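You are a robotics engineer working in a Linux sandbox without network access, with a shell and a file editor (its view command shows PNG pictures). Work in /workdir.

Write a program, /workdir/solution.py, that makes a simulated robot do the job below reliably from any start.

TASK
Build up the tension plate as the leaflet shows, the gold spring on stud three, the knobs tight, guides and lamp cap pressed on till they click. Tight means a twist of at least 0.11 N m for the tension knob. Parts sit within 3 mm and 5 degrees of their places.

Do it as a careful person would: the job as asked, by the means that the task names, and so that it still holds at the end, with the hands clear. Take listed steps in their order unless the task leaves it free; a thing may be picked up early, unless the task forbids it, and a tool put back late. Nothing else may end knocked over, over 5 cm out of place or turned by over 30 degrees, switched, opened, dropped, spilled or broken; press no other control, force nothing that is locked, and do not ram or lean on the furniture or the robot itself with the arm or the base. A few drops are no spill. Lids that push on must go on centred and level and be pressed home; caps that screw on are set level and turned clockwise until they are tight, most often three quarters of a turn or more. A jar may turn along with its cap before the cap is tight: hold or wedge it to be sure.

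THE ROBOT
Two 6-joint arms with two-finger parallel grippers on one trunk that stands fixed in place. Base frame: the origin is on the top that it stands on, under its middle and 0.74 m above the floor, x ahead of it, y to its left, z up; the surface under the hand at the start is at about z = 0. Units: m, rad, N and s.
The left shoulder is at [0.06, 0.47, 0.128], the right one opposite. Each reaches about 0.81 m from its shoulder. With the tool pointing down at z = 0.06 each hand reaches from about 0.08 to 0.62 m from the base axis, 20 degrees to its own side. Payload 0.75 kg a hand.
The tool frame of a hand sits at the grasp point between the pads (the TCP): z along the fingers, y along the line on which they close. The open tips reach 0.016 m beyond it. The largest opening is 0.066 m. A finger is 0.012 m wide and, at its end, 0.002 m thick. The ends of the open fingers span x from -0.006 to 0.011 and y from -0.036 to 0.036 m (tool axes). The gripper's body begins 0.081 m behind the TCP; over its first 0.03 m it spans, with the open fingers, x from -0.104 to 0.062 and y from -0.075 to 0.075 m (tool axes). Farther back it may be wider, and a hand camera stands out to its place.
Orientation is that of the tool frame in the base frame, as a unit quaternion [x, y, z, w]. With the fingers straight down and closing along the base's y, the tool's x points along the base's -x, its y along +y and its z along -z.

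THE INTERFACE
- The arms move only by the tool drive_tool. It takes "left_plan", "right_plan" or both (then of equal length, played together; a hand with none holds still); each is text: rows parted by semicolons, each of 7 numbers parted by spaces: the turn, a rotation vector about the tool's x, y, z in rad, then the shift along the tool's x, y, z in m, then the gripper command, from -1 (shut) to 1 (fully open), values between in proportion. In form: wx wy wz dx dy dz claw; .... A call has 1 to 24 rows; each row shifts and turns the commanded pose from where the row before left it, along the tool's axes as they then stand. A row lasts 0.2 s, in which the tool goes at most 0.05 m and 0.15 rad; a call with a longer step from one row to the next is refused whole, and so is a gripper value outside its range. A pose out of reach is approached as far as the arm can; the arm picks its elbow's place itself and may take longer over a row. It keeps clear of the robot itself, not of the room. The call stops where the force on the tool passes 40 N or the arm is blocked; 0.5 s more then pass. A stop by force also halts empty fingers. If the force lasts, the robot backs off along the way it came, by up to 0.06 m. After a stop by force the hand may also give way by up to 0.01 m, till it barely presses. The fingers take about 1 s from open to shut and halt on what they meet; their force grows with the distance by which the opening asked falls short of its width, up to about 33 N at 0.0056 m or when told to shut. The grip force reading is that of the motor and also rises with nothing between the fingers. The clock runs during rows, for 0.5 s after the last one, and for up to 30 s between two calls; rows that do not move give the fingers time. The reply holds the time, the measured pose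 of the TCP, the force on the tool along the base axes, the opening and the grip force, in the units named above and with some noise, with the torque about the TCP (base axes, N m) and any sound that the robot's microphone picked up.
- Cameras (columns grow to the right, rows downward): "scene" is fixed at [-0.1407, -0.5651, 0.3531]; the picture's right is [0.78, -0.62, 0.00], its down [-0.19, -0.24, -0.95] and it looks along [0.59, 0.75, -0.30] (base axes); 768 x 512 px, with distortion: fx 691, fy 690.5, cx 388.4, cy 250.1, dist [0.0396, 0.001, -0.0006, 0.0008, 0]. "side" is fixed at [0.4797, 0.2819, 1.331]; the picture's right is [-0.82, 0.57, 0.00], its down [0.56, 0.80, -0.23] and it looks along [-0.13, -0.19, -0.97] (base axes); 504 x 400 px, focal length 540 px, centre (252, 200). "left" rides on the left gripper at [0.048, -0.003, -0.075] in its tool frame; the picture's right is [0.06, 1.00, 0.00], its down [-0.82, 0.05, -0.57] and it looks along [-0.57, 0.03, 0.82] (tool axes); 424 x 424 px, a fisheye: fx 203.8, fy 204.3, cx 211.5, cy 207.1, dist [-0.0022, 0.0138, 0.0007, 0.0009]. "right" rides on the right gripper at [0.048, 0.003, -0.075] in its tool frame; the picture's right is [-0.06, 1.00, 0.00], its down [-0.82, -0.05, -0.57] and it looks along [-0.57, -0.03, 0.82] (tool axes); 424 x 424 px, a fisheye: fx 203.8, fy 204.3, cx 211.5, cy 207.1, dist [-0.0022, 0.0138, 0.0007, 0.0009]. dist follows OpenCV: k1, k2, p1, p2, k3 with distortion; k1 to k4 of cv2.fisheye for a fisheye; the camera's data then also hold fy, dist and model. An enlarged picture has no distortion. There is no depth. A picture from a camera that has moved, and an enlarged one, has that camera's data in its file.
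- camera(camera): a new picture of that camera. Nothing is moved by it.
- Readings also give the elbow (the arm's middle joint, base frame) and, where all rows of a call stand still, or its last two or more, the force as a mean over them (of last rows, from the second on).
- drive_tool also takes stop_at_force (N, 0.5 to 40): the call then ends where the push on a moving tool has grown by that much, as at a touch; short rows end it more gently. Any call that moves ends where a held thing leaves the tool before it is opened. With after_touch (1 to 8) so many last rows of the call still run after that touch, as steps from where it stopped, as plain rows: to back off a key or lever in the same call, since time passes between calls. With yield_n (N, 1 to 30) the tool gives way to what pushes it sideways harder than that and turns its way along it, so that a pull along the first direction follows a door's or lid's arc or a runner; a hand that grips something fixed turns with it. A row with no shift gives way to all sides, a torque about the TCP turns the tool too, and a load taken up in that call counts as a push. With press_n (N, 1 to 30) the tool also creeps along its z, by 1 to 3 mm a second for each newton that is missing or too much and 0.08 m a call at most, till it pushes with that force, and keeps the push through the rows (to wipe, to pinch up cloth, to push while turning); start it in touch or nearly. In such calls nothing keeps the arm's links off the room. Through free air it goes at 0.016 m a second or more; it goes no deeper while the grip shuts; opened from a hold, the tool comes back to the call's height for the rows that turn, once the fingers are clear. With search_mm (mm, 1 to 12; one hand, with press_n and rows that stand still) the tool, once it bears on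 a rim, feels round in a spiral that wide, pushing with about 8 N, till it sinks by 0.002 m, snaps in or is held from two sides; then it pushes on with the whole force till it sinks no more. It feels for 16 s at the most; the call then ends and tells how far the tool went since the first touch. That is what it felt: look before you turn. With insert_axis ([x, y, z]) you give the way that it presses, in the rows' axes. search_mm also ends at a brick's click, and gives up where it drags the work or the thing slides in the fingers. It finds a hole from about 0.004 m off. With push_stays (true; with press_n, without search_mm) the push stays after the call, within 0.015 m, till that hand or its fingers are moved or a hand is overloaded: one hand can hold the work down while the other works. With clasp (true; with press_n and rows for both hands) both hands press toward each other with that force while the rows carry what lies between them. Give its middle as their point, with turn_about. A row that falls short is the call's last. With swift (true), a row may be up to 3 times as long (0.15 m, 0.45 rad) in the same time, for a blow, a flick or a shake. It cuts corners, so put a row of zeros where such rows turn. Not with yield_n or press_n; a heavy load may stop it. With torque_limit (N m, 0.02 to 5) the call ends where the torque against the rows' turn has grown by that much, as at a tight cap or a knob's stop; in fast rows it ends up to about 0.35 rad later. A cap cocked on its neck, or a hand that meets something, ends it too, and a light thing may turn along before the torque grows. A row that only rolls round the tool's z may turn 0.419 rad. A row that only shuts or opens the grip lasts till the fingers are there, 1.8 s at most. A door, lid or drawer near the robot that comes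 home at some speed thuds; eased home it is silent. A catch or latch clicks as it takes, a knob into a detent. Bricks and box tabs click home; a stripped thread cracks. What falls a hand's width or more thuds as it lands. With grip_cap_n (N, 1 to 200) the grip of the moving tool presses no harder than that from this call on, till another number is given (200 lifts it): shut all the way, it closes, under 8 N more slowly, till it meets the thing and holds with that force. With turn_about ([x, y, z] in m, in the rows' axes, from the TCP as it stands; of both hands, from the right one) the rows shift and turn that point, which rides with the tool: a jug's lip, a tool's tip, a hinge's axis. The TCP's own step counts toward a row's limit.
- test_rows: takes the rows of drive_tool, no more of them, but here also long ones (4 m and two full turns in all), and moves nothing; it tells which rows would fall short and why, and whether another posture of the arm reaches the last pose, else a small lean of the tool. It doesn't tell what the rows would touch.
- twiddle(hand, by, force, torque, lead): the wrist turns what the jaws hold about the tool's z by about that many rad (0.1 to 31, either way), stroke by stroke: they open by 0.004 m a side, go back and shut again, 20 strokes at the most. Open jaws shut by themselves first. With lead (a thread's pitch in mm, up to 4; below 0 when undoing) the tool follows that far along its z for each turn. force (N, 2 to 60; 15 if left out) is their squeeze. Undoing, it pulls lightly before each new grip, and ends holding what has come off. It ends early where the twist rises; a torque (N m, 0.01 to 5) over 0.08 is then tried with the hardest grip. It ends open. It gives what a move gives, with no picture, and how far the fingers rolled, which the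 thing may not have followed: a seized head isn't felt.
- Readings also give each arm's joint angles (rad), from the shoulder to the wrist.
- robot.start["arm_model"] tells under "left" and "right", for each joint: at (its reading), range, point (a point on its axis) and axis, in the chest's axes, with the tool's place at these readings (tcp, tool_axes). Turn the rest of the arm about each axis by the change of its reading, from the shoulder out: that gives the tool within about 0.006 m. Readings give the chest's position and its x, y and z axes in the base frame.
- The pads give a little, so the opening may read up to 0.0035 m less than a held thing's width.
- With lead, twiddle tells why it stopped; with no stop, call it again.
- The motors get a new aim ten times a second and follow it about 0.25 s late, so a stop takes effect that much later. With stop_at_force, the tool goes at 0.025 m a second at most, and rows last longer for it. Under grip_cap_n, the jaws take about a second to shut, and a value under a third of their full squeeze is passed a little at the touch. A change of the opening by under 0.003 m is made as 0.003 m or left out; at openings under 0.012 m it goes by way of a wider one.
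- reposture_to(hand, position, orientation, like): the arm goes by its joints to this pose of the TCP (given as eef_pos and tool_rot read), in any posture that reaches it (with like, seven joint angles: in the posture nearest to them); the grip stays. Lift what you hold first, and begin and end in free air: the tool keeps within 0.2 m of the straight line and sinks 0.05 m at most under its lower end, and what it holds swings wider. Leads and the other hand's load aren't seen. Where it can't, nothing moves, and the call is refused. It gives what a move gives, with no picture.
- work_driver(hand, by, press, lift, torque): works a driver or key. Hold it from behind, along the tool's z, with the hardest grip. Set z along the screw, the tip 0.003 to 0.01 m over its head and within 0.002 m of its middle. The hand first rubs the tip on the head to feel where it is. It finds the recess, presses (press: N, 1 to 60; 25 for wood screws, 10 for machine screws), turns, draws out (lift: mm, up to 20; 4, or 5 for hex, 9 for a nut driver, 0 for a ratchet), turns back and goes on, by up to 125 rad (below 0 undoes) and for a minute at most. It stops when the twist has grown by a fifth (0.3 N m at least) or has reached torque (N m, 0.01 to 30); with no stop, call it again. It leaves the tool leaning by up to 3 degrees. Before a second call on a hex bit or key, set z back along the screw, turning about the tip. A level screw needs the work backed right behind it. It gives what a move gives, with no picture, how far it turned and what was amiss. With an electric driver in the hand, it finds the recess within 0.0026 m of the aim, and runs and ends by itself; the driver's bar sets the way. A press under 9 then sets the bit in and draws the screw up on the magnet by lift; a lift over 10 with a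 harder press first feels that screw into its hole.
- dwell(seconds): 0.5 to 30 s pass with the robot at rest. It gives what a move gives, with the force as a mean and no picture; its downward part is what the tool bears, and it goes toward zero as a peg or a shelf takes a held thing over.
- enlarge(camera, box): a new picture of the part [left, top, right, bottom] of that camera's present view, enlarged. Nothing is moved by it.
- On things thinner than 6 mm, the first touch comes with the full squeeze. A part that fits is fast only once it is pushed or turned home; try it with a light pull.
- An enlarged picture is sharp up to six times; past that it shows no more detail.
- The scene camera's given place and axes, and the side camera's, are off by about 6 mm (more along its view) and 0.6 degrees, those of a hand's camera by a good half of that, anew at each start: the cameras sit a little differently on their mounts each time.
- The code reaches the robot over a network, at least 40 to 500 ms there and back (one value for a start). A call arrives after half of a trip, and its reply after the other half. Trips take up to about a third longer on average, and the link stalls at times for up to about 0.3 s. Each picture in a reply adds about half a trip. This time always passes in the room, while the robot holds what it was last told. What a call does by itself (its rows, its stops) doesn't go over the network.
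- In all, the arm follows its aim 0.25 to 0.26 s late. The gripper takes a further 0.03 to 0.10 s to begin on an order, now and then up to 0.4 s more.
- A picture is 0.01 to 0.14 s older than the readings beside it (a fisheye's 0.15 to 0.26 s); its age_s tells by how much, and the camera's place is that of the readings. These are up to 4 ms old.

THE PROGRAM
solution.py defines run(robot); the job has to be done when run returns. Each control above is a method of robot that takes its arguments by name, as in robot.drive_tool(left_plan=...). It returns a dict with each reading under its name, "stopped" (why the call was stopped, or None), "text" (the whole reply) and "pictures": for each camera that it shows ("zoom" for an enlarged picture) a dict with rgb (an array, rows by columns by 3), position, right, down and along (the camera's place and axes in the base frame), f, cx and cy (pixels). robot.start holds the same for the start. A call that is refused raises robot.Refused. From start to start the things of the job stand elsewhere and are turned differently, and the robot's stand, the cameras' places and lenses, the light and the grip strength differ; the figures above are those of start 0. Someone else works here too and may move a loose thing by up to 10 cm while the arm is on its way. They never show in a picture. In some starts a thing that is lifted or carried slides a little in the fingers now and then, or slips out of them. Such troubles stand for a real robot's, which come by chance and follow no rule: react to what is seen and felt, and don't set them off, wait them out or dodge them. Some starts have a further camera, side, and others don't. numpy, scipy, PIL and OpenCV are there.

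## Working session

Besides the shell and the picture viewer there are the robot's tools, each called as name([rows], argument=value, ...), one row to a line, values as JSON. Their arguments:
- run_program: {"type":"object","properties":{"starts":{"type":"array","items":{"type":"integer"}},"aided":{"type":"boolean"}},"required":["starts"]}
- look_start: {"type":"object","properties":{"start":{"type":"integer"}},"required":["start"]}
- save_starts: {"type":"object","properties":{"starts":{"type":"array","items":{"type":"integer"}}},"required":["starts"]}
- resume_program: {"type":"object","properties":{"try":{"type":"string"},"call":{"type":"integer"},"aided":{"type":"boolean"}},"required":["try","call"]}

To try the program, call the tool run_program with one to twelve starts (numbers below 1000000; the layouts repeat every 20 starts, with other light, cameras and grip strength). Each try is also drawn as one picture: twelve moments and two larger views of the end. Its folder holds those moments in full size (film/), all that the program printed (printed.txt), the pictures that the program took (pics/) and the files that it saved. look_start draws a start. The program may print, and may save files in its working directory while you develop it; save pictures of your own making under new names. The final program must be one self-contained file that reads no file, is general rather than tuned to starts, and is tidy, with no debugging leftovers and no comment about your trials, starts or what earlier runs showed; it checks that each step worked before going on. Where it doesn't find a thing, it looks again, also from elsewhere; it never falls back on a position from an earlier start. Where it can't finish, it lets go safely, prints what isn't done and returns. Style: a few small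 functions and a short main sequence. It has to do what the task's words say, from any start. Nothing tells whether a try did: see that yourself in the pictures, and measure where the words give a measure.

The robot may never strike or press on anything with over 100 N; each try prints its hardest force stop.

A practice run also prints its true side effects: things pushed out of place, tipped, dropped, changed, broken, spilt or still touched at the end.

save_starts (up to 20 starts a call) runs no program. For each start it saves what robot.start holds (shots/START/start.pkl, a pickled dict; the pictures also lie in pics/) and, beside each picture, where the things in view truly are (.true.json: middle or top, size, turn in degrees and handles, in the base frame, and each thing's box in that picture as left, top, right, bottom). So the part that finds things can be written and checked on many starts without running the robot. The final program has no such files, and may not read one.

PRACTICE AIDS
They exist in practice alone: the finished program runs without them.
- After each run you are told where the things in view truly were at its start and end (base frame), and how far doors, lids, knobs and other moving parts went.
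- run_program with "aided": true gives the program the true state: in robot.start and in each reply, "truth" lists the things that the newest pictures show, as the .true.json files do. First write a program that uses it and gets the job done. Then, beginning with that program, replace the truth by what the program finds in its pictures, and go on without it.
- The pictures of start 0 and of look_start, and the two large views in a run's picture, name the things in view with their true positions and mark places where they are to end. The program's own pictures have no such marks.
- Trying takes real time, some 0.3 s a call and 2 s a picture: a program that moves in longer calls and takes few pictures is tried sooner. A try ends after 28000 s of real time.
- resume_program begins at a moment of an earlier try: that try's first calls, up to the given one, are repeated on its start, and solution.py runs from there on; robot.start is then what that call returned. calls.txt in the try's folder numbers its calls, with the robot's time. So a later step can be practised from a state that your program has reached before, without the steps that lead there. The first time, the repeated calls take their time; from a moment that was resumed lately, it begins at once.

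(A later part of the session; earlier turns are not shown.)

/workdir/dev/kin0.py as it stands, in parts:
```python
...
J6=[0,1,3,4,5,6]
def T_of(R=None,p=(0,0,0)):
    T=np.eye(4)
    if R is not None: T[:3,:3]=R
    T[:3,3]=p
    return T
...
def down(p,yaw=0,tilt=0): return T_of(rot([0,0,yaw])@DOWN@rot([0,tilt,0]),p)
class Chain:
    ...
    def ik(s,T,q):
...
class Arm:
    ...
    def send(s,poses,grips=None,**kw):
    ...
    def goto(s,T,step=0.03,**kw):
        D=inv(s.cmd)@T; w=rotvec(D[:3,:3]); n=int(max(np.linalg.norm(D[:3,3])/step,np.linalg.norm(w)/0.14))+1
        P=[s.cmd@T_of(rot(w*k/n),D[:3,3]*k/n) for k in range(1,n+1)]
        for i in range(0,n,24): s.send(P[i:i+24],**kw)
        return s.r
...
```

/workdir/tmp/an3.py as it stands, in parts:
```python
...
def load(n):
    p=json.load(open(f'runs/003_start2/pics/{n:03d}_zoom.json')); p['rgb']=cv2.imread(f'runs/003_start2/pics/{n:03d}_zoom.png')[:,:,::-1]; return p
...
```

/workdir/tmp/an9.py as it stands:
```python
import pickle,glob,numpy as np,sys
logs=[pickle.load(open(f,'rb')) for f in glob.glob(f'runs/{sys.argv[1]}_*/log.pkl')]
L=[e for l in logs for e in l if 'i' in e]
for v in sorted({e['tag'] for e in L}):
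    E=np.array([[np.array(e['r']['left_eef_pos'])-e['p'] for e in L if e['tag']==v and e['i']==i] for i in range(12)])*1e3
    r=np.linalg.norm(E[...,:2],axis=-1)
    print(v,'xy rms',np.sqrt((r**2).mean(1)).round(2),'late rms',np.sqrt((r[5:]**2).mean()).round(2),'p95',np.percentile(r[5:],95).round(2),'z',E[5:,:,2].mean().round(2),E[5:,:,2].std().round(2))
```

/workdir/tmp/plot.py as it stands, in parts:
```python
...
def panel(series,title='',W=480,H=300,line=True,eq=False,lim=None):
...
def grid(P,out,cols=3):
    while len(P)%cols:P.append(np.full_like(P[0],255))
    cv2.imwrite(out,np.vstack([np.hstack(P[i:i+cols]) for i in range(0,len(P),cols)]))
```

run_program(starts=[6,14,15])

```text
start 6: the program ran to its end; ended at 822 s after 560 calls; force stops 0; side effects: none; picture: runs/011_start6/film.png
truly, at the start (base frame, m): tension plate middle [0.374, 0.139, 0.039], turned 112.0 degrees; felt washer middle [0.281, 0.44, 0.027], turned 0.0 degrees; tension disc middle [0.351, 0.44, 0.029], turned 0.0 degrees; spring seat middle [0.421, 0.44, 0.029], turned 0.0 degrees; spring middle [0.353, -0.154, 0.03], turned 0.0 degrees; felt washer middle [0.281, 0.378, 0.027], turned 0.0 degrees; tension disc middle [0.351, 0.378, 0.029], turned 0.0 degrees; spring seat middle [0.421, 0.378, 0.029], turned 0.0 degrees; spring middle [0.352, -0.03, 0.03], turned 0.0 degrees; felt washer middle [0.282, 0.316, 0.027], turned 0.0 degrees; tension disc middle [0.352, 0.316, 0.029], turned 0.0 degrees; spring seat middle [0.422, 0.316, 0.029], turned 0.0 degrees; spring middle [0.352, -0.092, 0.03], turned 0.0 degrees; tension knob middle [0.422, -0.03, 0.031], turned 0.0 degrees; thread guide middle [0.19, 0.189, 0.013], turned -164.0 degrees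; tension knob middle [0.422, -0.092, 0.031], turned 0.0 degrees
truly, at the end (base frame, m): tension plate middle [0.374, 0.139, 0.039], turned 112.0 degrees; felt washer middle [0.281, 0.44, 0.027], turned 0.0 degrees; tension disc middle [0.351, 0.44, 0.029], turned 0.0 degrees; spring seat middle [0.421, 0.44, 0.029], turned 0.0 degrees; spring middle [0.353, -0.154, 0.03], turned 0.0 degrees; felt washer middle [0.281, 0.378, 0.027], turned 0.0 degrees; tension disc middle [0.351, 0.378, 0.029], turned 0.0 degrees; spring seat middle [0.421, 0.378, 0.029], turned 0.0 degrees; spring middle [0.352, -0.03, 0.03], turned 0.0 degrees; felt washer middle [0.282, 0.316, 0.027], turned 0.0 degrees; tension disc middle [0.352, 0.316, 0.029], turned 0.0 degrees; spring seat middle [0.422, 0.316, 0.029], turned 0.0 degrees; spring middle [0.352, -0.092, 0.03], turned 0.0 degrees; tension knob middle [0.422, -0.03, 0.031], turned 0.0 degrees; thread guide middle [0.19, 0.189, 0.013], turned -164.0 degrees; tension knob middle [0.422, -0.092, 0.031], turned 0.0 degrees

start 14: the program ran to its end; ended at 777 s after 560 calls; force stops 0; side effects: none; picture: runs/011_start14/film.png
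truly, at the start (base frame, m): tension plate middle [0.345, 0.1, 0.039], turned -90.0 degrees; felt washer middle [0.285, 0.397, 0.027], turned 0.0 degrees; tension disc middle [0.355, 0.397, 0.029], turned 0.0 degrees; spring seat middle [0.425, 0.397, 0.029], turned 0.0 degrees; spring middle [0.355, -0.197, 0.03], turned 0.0 degrees; felt washer middle [0.285, 0.335, 0.027], turned 0.0 degrees; tension disc middle [0.355, 0.335, 0.029], turned 0.0 degrees; spring seat middle [0.425, 0.335, 0.029], turned 0.0 degrees; spring middle [0.355, -0.073, 0.03], turned 0.0 degrees; felt washer middle [0.285, 0.273, 0.027], turned 0.0 degrees; tension disc middle [0.355, 0.273, 0.029], turned 0.0 degrees; spring seat middle [0.425, 0.273, 0.029], turned 0.0 degrees; spring middle [0.355, -0.135, 0.03], turned 0.0 degrees; tension knob middle [0.425, -0.073, 0.031], turned 0.0 degrees; thread guide middle [0.499, 0.137, 0.012], turned -129.0 degrees; tension knob middle [0.425, -0.135, 0.031], turned 0.0 degrees
truly, at the end (base frame, m): tension plate middle [0.345, 0.1, 0.039], turned -90.0 degrees; felt washer middle [0.285, 0.397, 0.027], turned 0.0 degrees; tension disc middle [0.355, 0.397, 0.029], turned 0.0 degrees; spring seat middle [0.425, 0.397, 0.029], turned 0.0 degrees; spring middle [0.355, -0.197, 0.03], turned 0.0 degrees; felt washer middle [0.285, 0.335, 0.027], turned 0.0 degrees; tension disc middle [0.355, 0.335, 0.029], turned 0.0 degrees; spring seat middle [0.425, 0.335, 0.029], turned 0.0 degrees; spring middle [0.355, -0.073, 0.03], turned 0.0 degrees; felt washer middle [0.285, 0.273, 0.027], turned 0.0 degrees; tension disc middle [0.355, 0.273, 0.029], turned 0.0 degrees; spring seat middle [0.425, 0.273, 0.029], turned 0.0 degrees; spring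 middle [0.355, -0.135, 0.03], turned 0.0 degrees; tension knob middle [0.425, -0.073, 0.031], turned 0.0 degrees; thread guide middle [0.499, 0.137, 0.012], turned -129.0 degrees; tension knob middle [0.425, -0.135, 0.031], turned 0.0 degrees

start 15: the program ran to its end; ended at 630 s after 561 calls; force stops 0; side effects: none; picture: runs/011_start15/film.png
truly, at the start (base frame, m): tension plate middle [0.341, 0.105, 0.039], turned -90.0 degrees; felt washer middle [0.282, 0.402, 0.027], turned 0.0 degrees; tension disc middle [0.352, 0.402, 0.029], turned 0.0 degrees; spring seat middle [0.422, 0.401, 0.029], turned 0.0 degrees; spring middle [0.349, -0.192, 0.03], turned 0.0 degrees; felt washer middle [0.282, 0.34, 0.027], turned 0.0 degrees; tension disc middle [0.352, 0.34, 0.029], turned 0.0 degrees; spring seat middle [0.422, 0.339, 0.029], turned 0.0 degrees; spring middle [0.35, -0.068, 0.03], turned 0.0 degrees; felt washer middle [0.281, 0.278, 0.027], turned 0.0 degrees; tension disc middle [0.351, 0.278, 0.029], turned 0.0 degrees; spring seat middle [0.421, 0.277, 0.029], turned 0.0 degrees; spring middle [0.349, -0.13, 0.03], turned 0.0 degrees; tension knob middle [0.42, -0.069, 0.031], turned 0.0 degrees; thread guide middle [0.287, -0.251, 0.008], turned -10.0 degrees; tension knob middle [0.419, -0.131, 0.031], turned 0.0 degrees
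truly, at the end (base frame, m): tension plate middle [0.341, 0.105, 0.039], turned -90.0 degrees; felt washer middle [0.282, 0.402, 0.027], turned 0.0 degrees; tension disc middle [0.352, 0.402, 0.029], turned 0.0 degrees; spring seat middle [0.422, 0.401, 0.029], turned 0.0 degrees; spring middle [0.349, -0.192, 0.03], turned 0.0 degrees; felt washer middle [0.282, 0.34, 0.027], turned 0.0 degrees; tension disc middle [0.352, 0.34, 0.029], turned 0.0 degrees; spring seat middle [0.422, 0.339, 0.029], turned 0.0 degrees; spring middle [0.35, -0.068, 0.03], turned 0.0 degrees; felt washer middle [0.281, 0.278, 0.027], turned 0.0 degrees; tension disc middle [0.351, 0.278, 0.029], turned 0.0 degrees; spring seat middle [0.421, 0.277, 0.029], turned 0.0 degrees; spring middle [0.349, -0.13, 0.03], turned 0.0 degrees; tension knob middle [0.42, -0.069, 0.031], turned 0.0 degrees; thread guide middle [0.287, -0.251, 0.008], turned -10.0 degrees; tension knob middle [0.419, -0.131, 0.031], turned 0.0 degrees
```

```bash
cd /workdir; python3 tmp/an9.py 011
```

```text
0 xy rms [1.04 1.19 1.32 1.14 1.13 1.36 0.62 0.72 1.01 1.04 0.7  1.25] late rms 0.99 p95 2.18 z 0.14 1.29
1 xy rms [1.75 1.55 1.14 1.12 1.31 1.39 1.19 0.92 1.35 1.15 1.1  0.89] late rms 1.16 p95 1.99 z -0.39 1.44
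2 xy rms [1.28 1.71 1.03 1.18 1.4  1.04 0.97 0.87 0.89 1.07 1.08 1.15] late rms 1.02 p95 1.92 z -0.22 1.43
3 xy rms [1.98 1.57 1.25 1.28 1.73 1.84 1.72 1.51 1.52 1.14 1.13 1.16] late rms 1.46 p95 2.73 z -0.47 1.1
4 xy rms [1.73 1.15 1.42 1.35 1.37 1.34 1.14 1.05 0.92 0.71 0.9  1.26] late rms 1.07 p95 2.34 z 0.01 1.15
5 xy rms [1.68 1.4  1.02 1.24 1.31 1.22 0.94 0.97 1.12 0.78 0.91 0.9 ] late rms 0.99 p95 2.12 z -0.47 1.0
6 xy rms [1.85 1.31 1.16 1.16 1.24 1.22 0.98 1.04 1.06 1.12 1.02 0.99] late rms 1.06 p95 1.83 z -0.36 1.08
7 xy rms [1.78 1.6  1.53 0.89 0.83 1.06 1.22 0.93 0.85 0.84 0.83 0.77] late rms 0.94 p95 1.43 z 0.23 0.87
```

```bash
cd /workdir; cat > dev/exp1.py <<'E'
def run(robot):
    log=[dict(kind='start',r={k:v for k,v in robot.start.items() if k!='pictures'})]
    L=Arm(robot,'left',log)
    try:
        for n,(dz,rows,hold,cnt,kw) in enumerate([(.0003,1,0,50,{}),(.0015,1,0,25,{}),(.0015,1,3,25,{}),(.0003,5,0,25,{}),(.0015,1,0,25,dict(stop_at_force=15)),(.0015,1,0,25,dict(yield_n=10))]):
            L.goto(down((.37,.14,.17),0)); L.goto(down((.37,.14,.14),0),step=.005)
            for k in range(cnt):
                P=[T_of(p=[0,0,-dz*(i+1)])@L.cmd for i in range(rows)]
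                L.send(P+P[-1:]*hold,**kw); log[-1]['j']=n
    finally:
        pickle.dump(log,open('log.pkl','wb'))
E
cat dev/kin0.py dev/exp1.py > solution.py; cat > tmp/an5.py <<'E'
import sys; sys.path+=['dev','tmp']
from kin0 import *; from plot import *; import glob
log=pickle.load(open(sorted(glob.glob('runs/*/log.pkl'))[-1],'rb'))
ch=Chain(log[0]['r'],'left');P=[]
for j in sorted({e['j'] for e in log if 'j' in e}):
    E=[e for e in log if e.get('j')==j]
    t=np.arange(len(E)); d=np.array([np.array(e['r']['left_eef_pos'])-e['cmd'][:3,3] for e in E])*1e3
    d=d@np.array([[.685,.729,0],[-.729,.685,0],[0,0,1]])
    P.append(panel([(t,d[:,i]) for i in range(3)],f'{j} pos-cmd radial,tang,z'))
    dq=np.array([np.array(e['r']['left_joint angles'])[J6]-ch.ik(e['cmd'],np.array(e['r']['left_joint angles'])[J6]) for e in E])*1e3
    P.append(panel([(t,dq[:,i]) for i in range(5)],f'{j} q-qc'))
    print(j,d.std(0).round(2),np.diff(d,axis=0).std(0).round(2))
grid(P,'tmp/a.png',4)
E
```

```text
(no output)
```

run_program(starts=[6])

```text
start 6: the program ran to its end; ended at 259 s after 187 calls; force stops 0; side effects: none; picture: runs/012_start6/film.png
truly, at the start (base frame, m): tension plate middle [0.374, 0.139, 0.039], turned 112.0 degrees; felt washer middle [0.281, 0.44, 0.027], turned 0.0 degrees; tension disc middle [0.351, 0.44, 0.029], turned 0.0 degrees; spring seat middle [0.421, 0.44, 0.029], turned 0.0 degrees; spring middle [0.353, -0.154, 0.03], turned 0.0 degrees; felt washer middle [0.281, 0.378, 0.027], turned 0.0 degrees; tension disc middle [0.351, 0.378, 0.029], turned 0.0 degrees; spring seat middle [0.421, 0.378, 0.029], turned 0.0 degrees; spring middle [0.352, -0.03, 0.03], turned 0.0 degrees; felt washer middle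 [0.282, 0.316, 0.027], turned 0.0 degrees; tension disc middle [0.352, 0.316, 0.029], turned 0.0 degrees; spring seat middle [0.422, 0.316, 0.029], turned 0.0 degrees; spring middle [0.352, -0.092, 0.03], turned 0.0 degrees; tension knob middle [0.422, -0.03, 0.031], turned 0.0 degrees; thread guide middle [0.19, 0.189, 0.013], turned -164.0 degrees; tension knob middle [0.422, -0.092, 0.031], turned 0.0 degrees
truly, at the end (base frame, m): tension plate middle [0.374, 0.139, 0.039], turned 112.0 degrees; felt washer middle [0.281, 0.44, 0.027], turned 0.0 degrees; tension disc middle [0.351, 0.44, 0.029], turned 0.0 degrees; spring seat middle [0.421, 0.44, 0.029], turned 0.0 degrees; spring middle [0.353, -0.154, 0.03], turned 0.0 degrees; felt washer middle [0.281, 0.378, 0.027], turned 0.0 degrees; tension disc middle [0.351, 0.378, 0.029], turned 0.0 degrees; spring seat middle [0.421, 0.378, 0.029], turned 0.0 degrees; spring middle [0.352, -0.03, 0.03], turned 0.0 degrees; felt washer middle [0.282, 0.316, 0.027], turned 0.0 degrees; tension disc middle [0.352, 0.316, 0.029], turned 0.0 degrees; spring seat middle [0.422, 0.316, 0.029], turned 0.0 degrees; spring middle [0.352, -0.092, 0.03], turned 0.0 degrees; tension knob middle [0.422, -0.03, 0.031], turned 0.0 degrees; thread guide middle [0.19, 0.189, 0.013], turned -164.0 degrees; tension knob middle [0.422, -0.092, 0.031], turned 0.0 degrees
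```

```bash
cd /workdir; python3 tmp/an5.py
```

```text
0 [0.33 0.35 1.27] [0.24 0.08 0.26]
1 [0.71 0.09 1.  ] [0.44 0.11 0.62]
2 [0.31 0.16 1.44] [0.32 0.12 0.57]
3 [0.4  0.1  1.31] [0.42 0.13 0.75]
4 [0.43 0.14 1.42] [0.37 0.17 0.55]
5 [0.35 0.12 1.11] [0.39 0.16 0.62]
```

View /workdir/tmp/a.png

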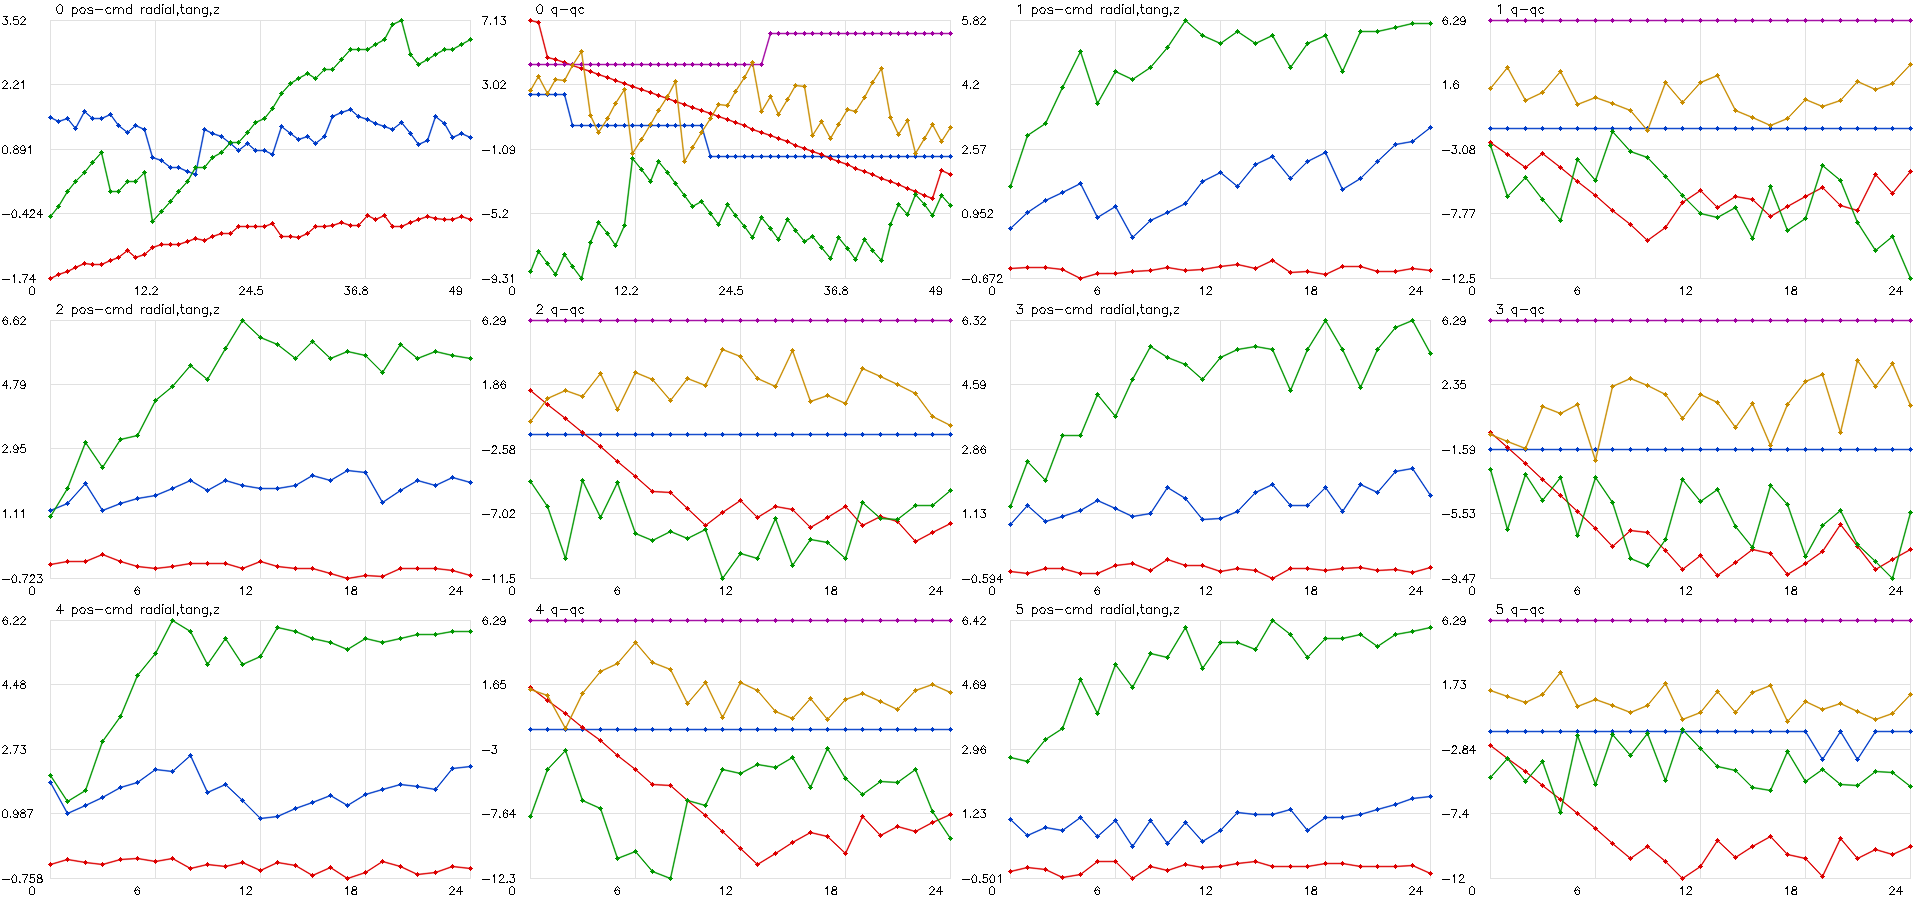

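```bash
cd /workdir && ls -la . dev tmp runs | head -120 && cat dev/kin1.py
```

```text
.:
total 36
drwxr-xr-x  8 agent agent 4096 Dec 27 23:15 .
drwxr-xr-x 22 root  root  4096 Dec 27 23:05 ..
drwxr-xr-x  2 agent agent 4096 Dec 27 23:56 dev
drwxr-xr-x  2 agent agent 4096 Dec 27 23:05 pics
drwxr-xr-x 18 agent agent 4096 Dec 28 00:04 runs
drwxr-xr-x 22 agent agent 4096 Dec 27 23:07 shots
-rw-r--r--  1 agent agent 3664 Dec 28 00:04 solution.py
drwxr-xr-x  3 agent agent 4096 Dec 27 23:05 start0
drwxr-xr-x  2 agent agent 4096 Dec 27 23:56 tmp

dev:
total 36
drwxr-xr-x 2 agent agent 4096 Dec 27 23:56 .
drwxr-xr-x 8 agent agent 4096 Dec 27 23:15 ..
-rw-r--r-- 1 agent agent  638 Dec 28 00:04 exp1.py
-rw-r--r-- 1 agent agent 2054 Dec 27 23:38 exp2.py
-rw-r--r-- 1 agent agent  774 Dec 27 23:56 exp3.py
-rw-r--r-- 1 agent agent 3026 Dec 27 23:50 kin0.py
-rw-r--r-- 1 agent agent 5763 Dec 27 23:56 kin1.py
-rw-r--r-- 1 agent agent  808 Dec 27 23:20 vis0.py

runs:
total 72
drwxr-xr-x 18 agent agent 4096 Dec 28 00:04 .
drwxr-xr-x  8 agent agent 4096 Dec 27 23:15 ..
drwxr-xr-x  4 agent agent 4096 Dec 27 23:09 002_start2
drwxr-xr-x  4 agent agent 4096 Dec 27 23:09 003_start2
drwxr-xr-x  4 agent agent 4096 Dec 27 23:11 004_start0
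drwxr-xr-x  4 agent agent 4096 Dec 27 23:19 005_start0
drwxr-xr-x  4 agent agent 4096 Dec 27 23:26 006_start0
drwxr-xr-x  4 agent agent 4096 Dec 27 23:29 007_start0
drwxr-xr-x  4 agent agent 4096 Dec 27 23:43 008_start1
drwxr-xr-x  4 agent agent 4096 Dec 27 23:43 008_start13
drwxr-xr-x  4 agent agent 4096 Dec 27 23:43 008_start2
drwxr-xr-x  4 agent agent 4096 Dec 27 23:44 008_start6
drwxr-xr-x  4 agent agent 4096 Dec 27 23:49 009_start6
drwxr-xr-x  4 agent agent 4096 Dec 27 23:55 010_start6
drwxr-xr-x  4 agent agent 4096 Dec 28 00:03 011_start14
drwxr-xr-x  4 agent agent 4096 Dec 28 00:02 011_start15
drwxr-xr-x  4 agent agent 4096 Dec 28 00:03 011_start6
drwxr-xr-x  4 agent agent 4096 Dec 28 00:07 012_start6

tmp:
total 4992
drwxr-xr-x 2 agent agent    4096 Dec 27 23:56 .
drwxr-xr-x 8 agent agent    4096 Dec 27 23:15 ..
-rw-r--r-- 1 agent agent    2362 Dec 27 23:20 Ts.pkl
-rw-r--r-- 1 agent agent  360373 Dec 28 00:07 a.png
-rw-r--r-- 1 agent agent    1018 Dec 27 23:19 an1.py
-rw-r--r-- 1 agent agent    2064 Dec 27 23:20 an2.py
-rw-r--r-- 1 agent agent    1961 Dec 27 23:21 an3.py
-rw-r--r-- 1 agent agent    1103 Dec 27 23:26 an4.py
-rw-r--r-- 1 agent agent     808 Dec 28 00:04 an5.py
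-rw-r--r-- 1 agent agent     559 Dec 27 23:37 an6.py
-rw-r--r-- 1 agent agent     845 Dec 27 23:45 an7.py
-rw-r--r-- 1 agent agent     872 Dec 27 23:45 an8.py
-rw-r--r-- 1 agent agent     562 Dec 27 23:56 an9.py
-rw-r--r-- 1 agent agent 4167301 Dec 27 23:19 b.png
-rw-r--r-- 1 agent agent     915 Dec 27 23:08 mont.py
-rw-r--r-- 1 agent agent    1315 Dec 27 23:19 plot.py
-rw-r--r-- 1 agent agent  524264 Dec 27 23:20 top.png
import numpy as np, pickle, time
import cv2
from scipy import ndimage as ndi
from scipy.optimize import least_squares
from scipy.spatial.transform import Rotation as Ro
J6=[0,1,3,4,5,6]
BAND=np.array([4,10,5,4,3,5])*1e-3
LOG=[]
def frame(R=None,p=(0,0,0)):
    T=np.eye(4)
    if R is not None: T[:3,:3]=R
    T[:3,3]=p
    return T
def rot(v): return cv2.Rodrigues(np.asarray(v,float))[0]
def rotvec(R): return Ro.from_matrix(R).as_rotvec()
def inv(T): return frame(T[:3,:3].T,-T[:3,:3].T@T[:3,3])
def tr(T,P): return np.asarray(P)@T[:3,:3].T+T[:3,3]
def nudge(T,x): return T@frame(rot(x[3:6]),x[:3])
def read_pose(r,s): return frame(Ro.from_quat(r[s+'_tool_rot']).as_matrix(),r[s+'_eef_pos'])
def cam_pose(p): return frame(Ro.from_matrix(np.array([p['right'],p['down'],p['along']]).T).as_matrix(),p['position'])
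DOWN=np.diag([-1.,1,-1])
def down(p,yaw=0,tilt=0): return frame(rot([0,0,yaw])@DOWN@rot([0,tilt,0]),p)
def proj(p,P):
    if p.get('model')=='fisheye':
        r=np.linalg.norm(P[...,:2],axis=-1,keepdims=True)+1e-12; th=np.arctan2(r,P[...,2:]); k=p['dist']
        return P[...,:2]/r*th*(1+k[0]*th**2+k[1]*th**4+k[2]*th**6+k[3]*th**8)*[p['f'],p['fy']]+[p['cx'],p['cy']]
    return P[...,:2]/P[...,2:]*p['f']+[p['cx'],p['cy']]
def slim(r): return {k:v for k,v in r.items() if k not in('pictures','truth')}
class Arm:
    def __init__(s,robot,side,start=None):
        st=start or robot.start
        s.robot=robot;s.side=side
        m=st['arm_model'][side]; c=np.array(st['chest position'])
        s.q0=np.array(m['at'])[J6]; s.pt=np.array(m['point'])[J6]+c
        s.ax=np.array(m['axis'])[J6]; s.ax/=np.linalg.norm(s.ax,axis=1)[:,None]
        s.range=np.array(m['range'])[J6]
        s.T0=frame(Ro.from_matrix(np.array(m['tool_axes']).T).as_matrix(),np.array(m['tcp'])+c)
        s.lens={k:v for k,v in st['pictures'][side].items() if k!='rgb'}
        s.X=inv(s.T0)@cam_pose(s.lens)
        s.lead=np.zeros(6); s.grip=1; s.note(st)
    def fk(s,q,jac=False):
        T=np.eye(4); A=[];P=[]
        for a,p,d in zip(s.ax,s.pt,q-s.q0):
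            A.append(T[:3,:3]@a);P.append(T[:3,:3]@p+T[:3,3])
            R=rot(a*d); T=T@frame(R,p-R@p)
        T=T@s.T0
        if not jac: return T
        A=np.array(A);P=np.array(P)
        return T,np.vstack([np.cross(A,T[:3,3]-P).T,A.T])
    def ik(s,T,q):
        q=np.array(q,float)
        for _ in range(60):
            F,J=s.fk(q,True)
            e=np.r_[T[:3,3]-F[:3,3],rotvec(T[:3,:3]@F[:3,:3].T)]
            if np.abs(e).max()<1e-6: return q
            d=np.linalg.solve(J.T@J+1e-6*np.eye(6),J.T@e)
            q+=d*min(1,0.3/np.abs(d).max())
        return None
    def posture(s,T):
        w=T[:3,3]-0.2*T[:3,2]-s.pt[1]
        if np.linalg.norm(w)>0.595: return None
        q=np.array([np.arctan2(w[1],w[0])*s.ax[0][2],.3,1.3,0,1.4,0])
        F,J=s.fk(q,True); x=F[:3,:3].T@T[:3,0]; q[5]=np.arctan2(x[1],x[0])*np.sign(J[3:,5]@F[:3,2])
        q=s.ik(T,q)
        if q is None: return None
        q[5]=(q[5]+np.pi)%(2*np.pi)-np.pi
        return q if np.all((q>s.range[:,0]+.06)&(q<s.range[:,1]-.06)) and q[4]>.2 else None
    def note(s,r):
        s.r=r; s.q=s.ik(read_pose(r,s.side),np.array(r[s.side+'_joint angles'])[J6])
    def pose(s): return s.fk(s.q)
    def play(s,path,gain=0.9,hold=0,**kw):
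        for i in range(0,len(path),23):
            C=s.fk(s.q+s.lead); last=s.q; rows=[]; lead=s.lead.copy()
            for q in path[i:i+23]:
                d=q-last; w=np.clip(np.abs(d)/(0.25*BAND),0,1)
                lead+=w*(gain*BAND*np.sign(d)-lead); last=q
                D=inv(C)@s.fk(q+lead); v=np.round([*rotvec(D[:3,:3]),*D[:3,3]],4); C=C@frame(rot(v[:3]),v[3:])
                rows.append(' '.join(f'{x:.4f}' for x in [*v,s.grip]))
            if i+23>=len(path): rows+=[f'0 0 0 0 0 0 {s.grip}']*min(hold,24-len(rows))
            s.note(s.robot.drive_tool(**{s.side+'_plan':';'.join(rows)},**kw))
            s.lead=np.clip(last+lead-s.q,-BAND,BAND)
            LOG.append(dict(kind='move',side=s.side,goal=last,lead=lead,q=s.q,r=slim(s.r)))
            if s.r['stopped']: print('stopped',s.r['stopped']); s.lead*=0; break
    def move(s,T,step=0.03,q=None,**kw):
        q=s.ik(T,s.q) if q is None else q
        a=s.pose()[:3,3]; n=int(max(np.linalg.norm(T[:3,3]-a)/step,np.abs(q-s.q).sum()/(step*4)*.7,np.abs(q-s.q).max()/.09))+1
        path=[]
        for t in np.arange(1,n+1)/n:
            m=s.q+(q-s.q)*t; k=s.ik(frame(s.fk(m)[:3,:3],a+(T[:3,3]-a)*t),m); path.append(m if k is None else k)
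        s.play(path,**kw)
    def creep(s,p,gain=1,lg=.9,mask=(1,1,1,0,0,0),thr=.25,band=BAND,n=1,hold=0,kz=1):
        T=s.pose(); e=(p-T[:3,3])*[gain,gain,kz]; d=s.ik(frame(p=e)@T,s.q)-s.q
        w=np.clip(np.abs(d)/(thr*band),0,1)*mask
        lead=s.lead+w*(lg*band*np.sign(d)-s.lead)*(lg>0)*(np.sign(d)*s.lead<lg*band)
        D=inv(s.fk(s.q+s.lead))@s.fk(s.q+d+lead); v=np.round(np.r_[rotvec(D[:3,:3]),D[:3,3]]/n,4)
        last=s.q+d
        s.note(s.robot.drive_tool(**{s.side+'_plan':';'.join([' '.join(f'{x:.4f}' for x in [*v,s.grip])]*n+[f'0 0 0 0 0 0 {s.grip}']*hold)}))
        s.lead=np.clip(last+lead-s.q,-band,band)
        LOG.append(dict(kind='move',side=s.side,goal=last,lead=lead,q=s.q,r=slim(s.r)))
    def go(s,T): s.move(T,q=s.posture(T),hold=2)
    def keep(s,p,tag):
        LOG.append(dict(kind='pic',side=s.side,pic=p,tag=tag,r=slim(s.r))); return p
    def zoom(s,box,tag=''): return s.keep(s.robot.enlarge(camera=s.side,box=[float(b) for b in box])['pictures']['zoom'],tag)
    def raw(s,tag=''): return s.keep(s.robot.camera(camera=s.side)['pictures'][s.side],tag)
    def look(s,P,margin=8,tag=''):
        uv=proj(s.lens,tr(inv(s.pose()@s.X),P))
        return s.zoom(np.clip([*(uv.min(0)-margin),*(uv.max(0)+margin)],0,424),tag)
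```

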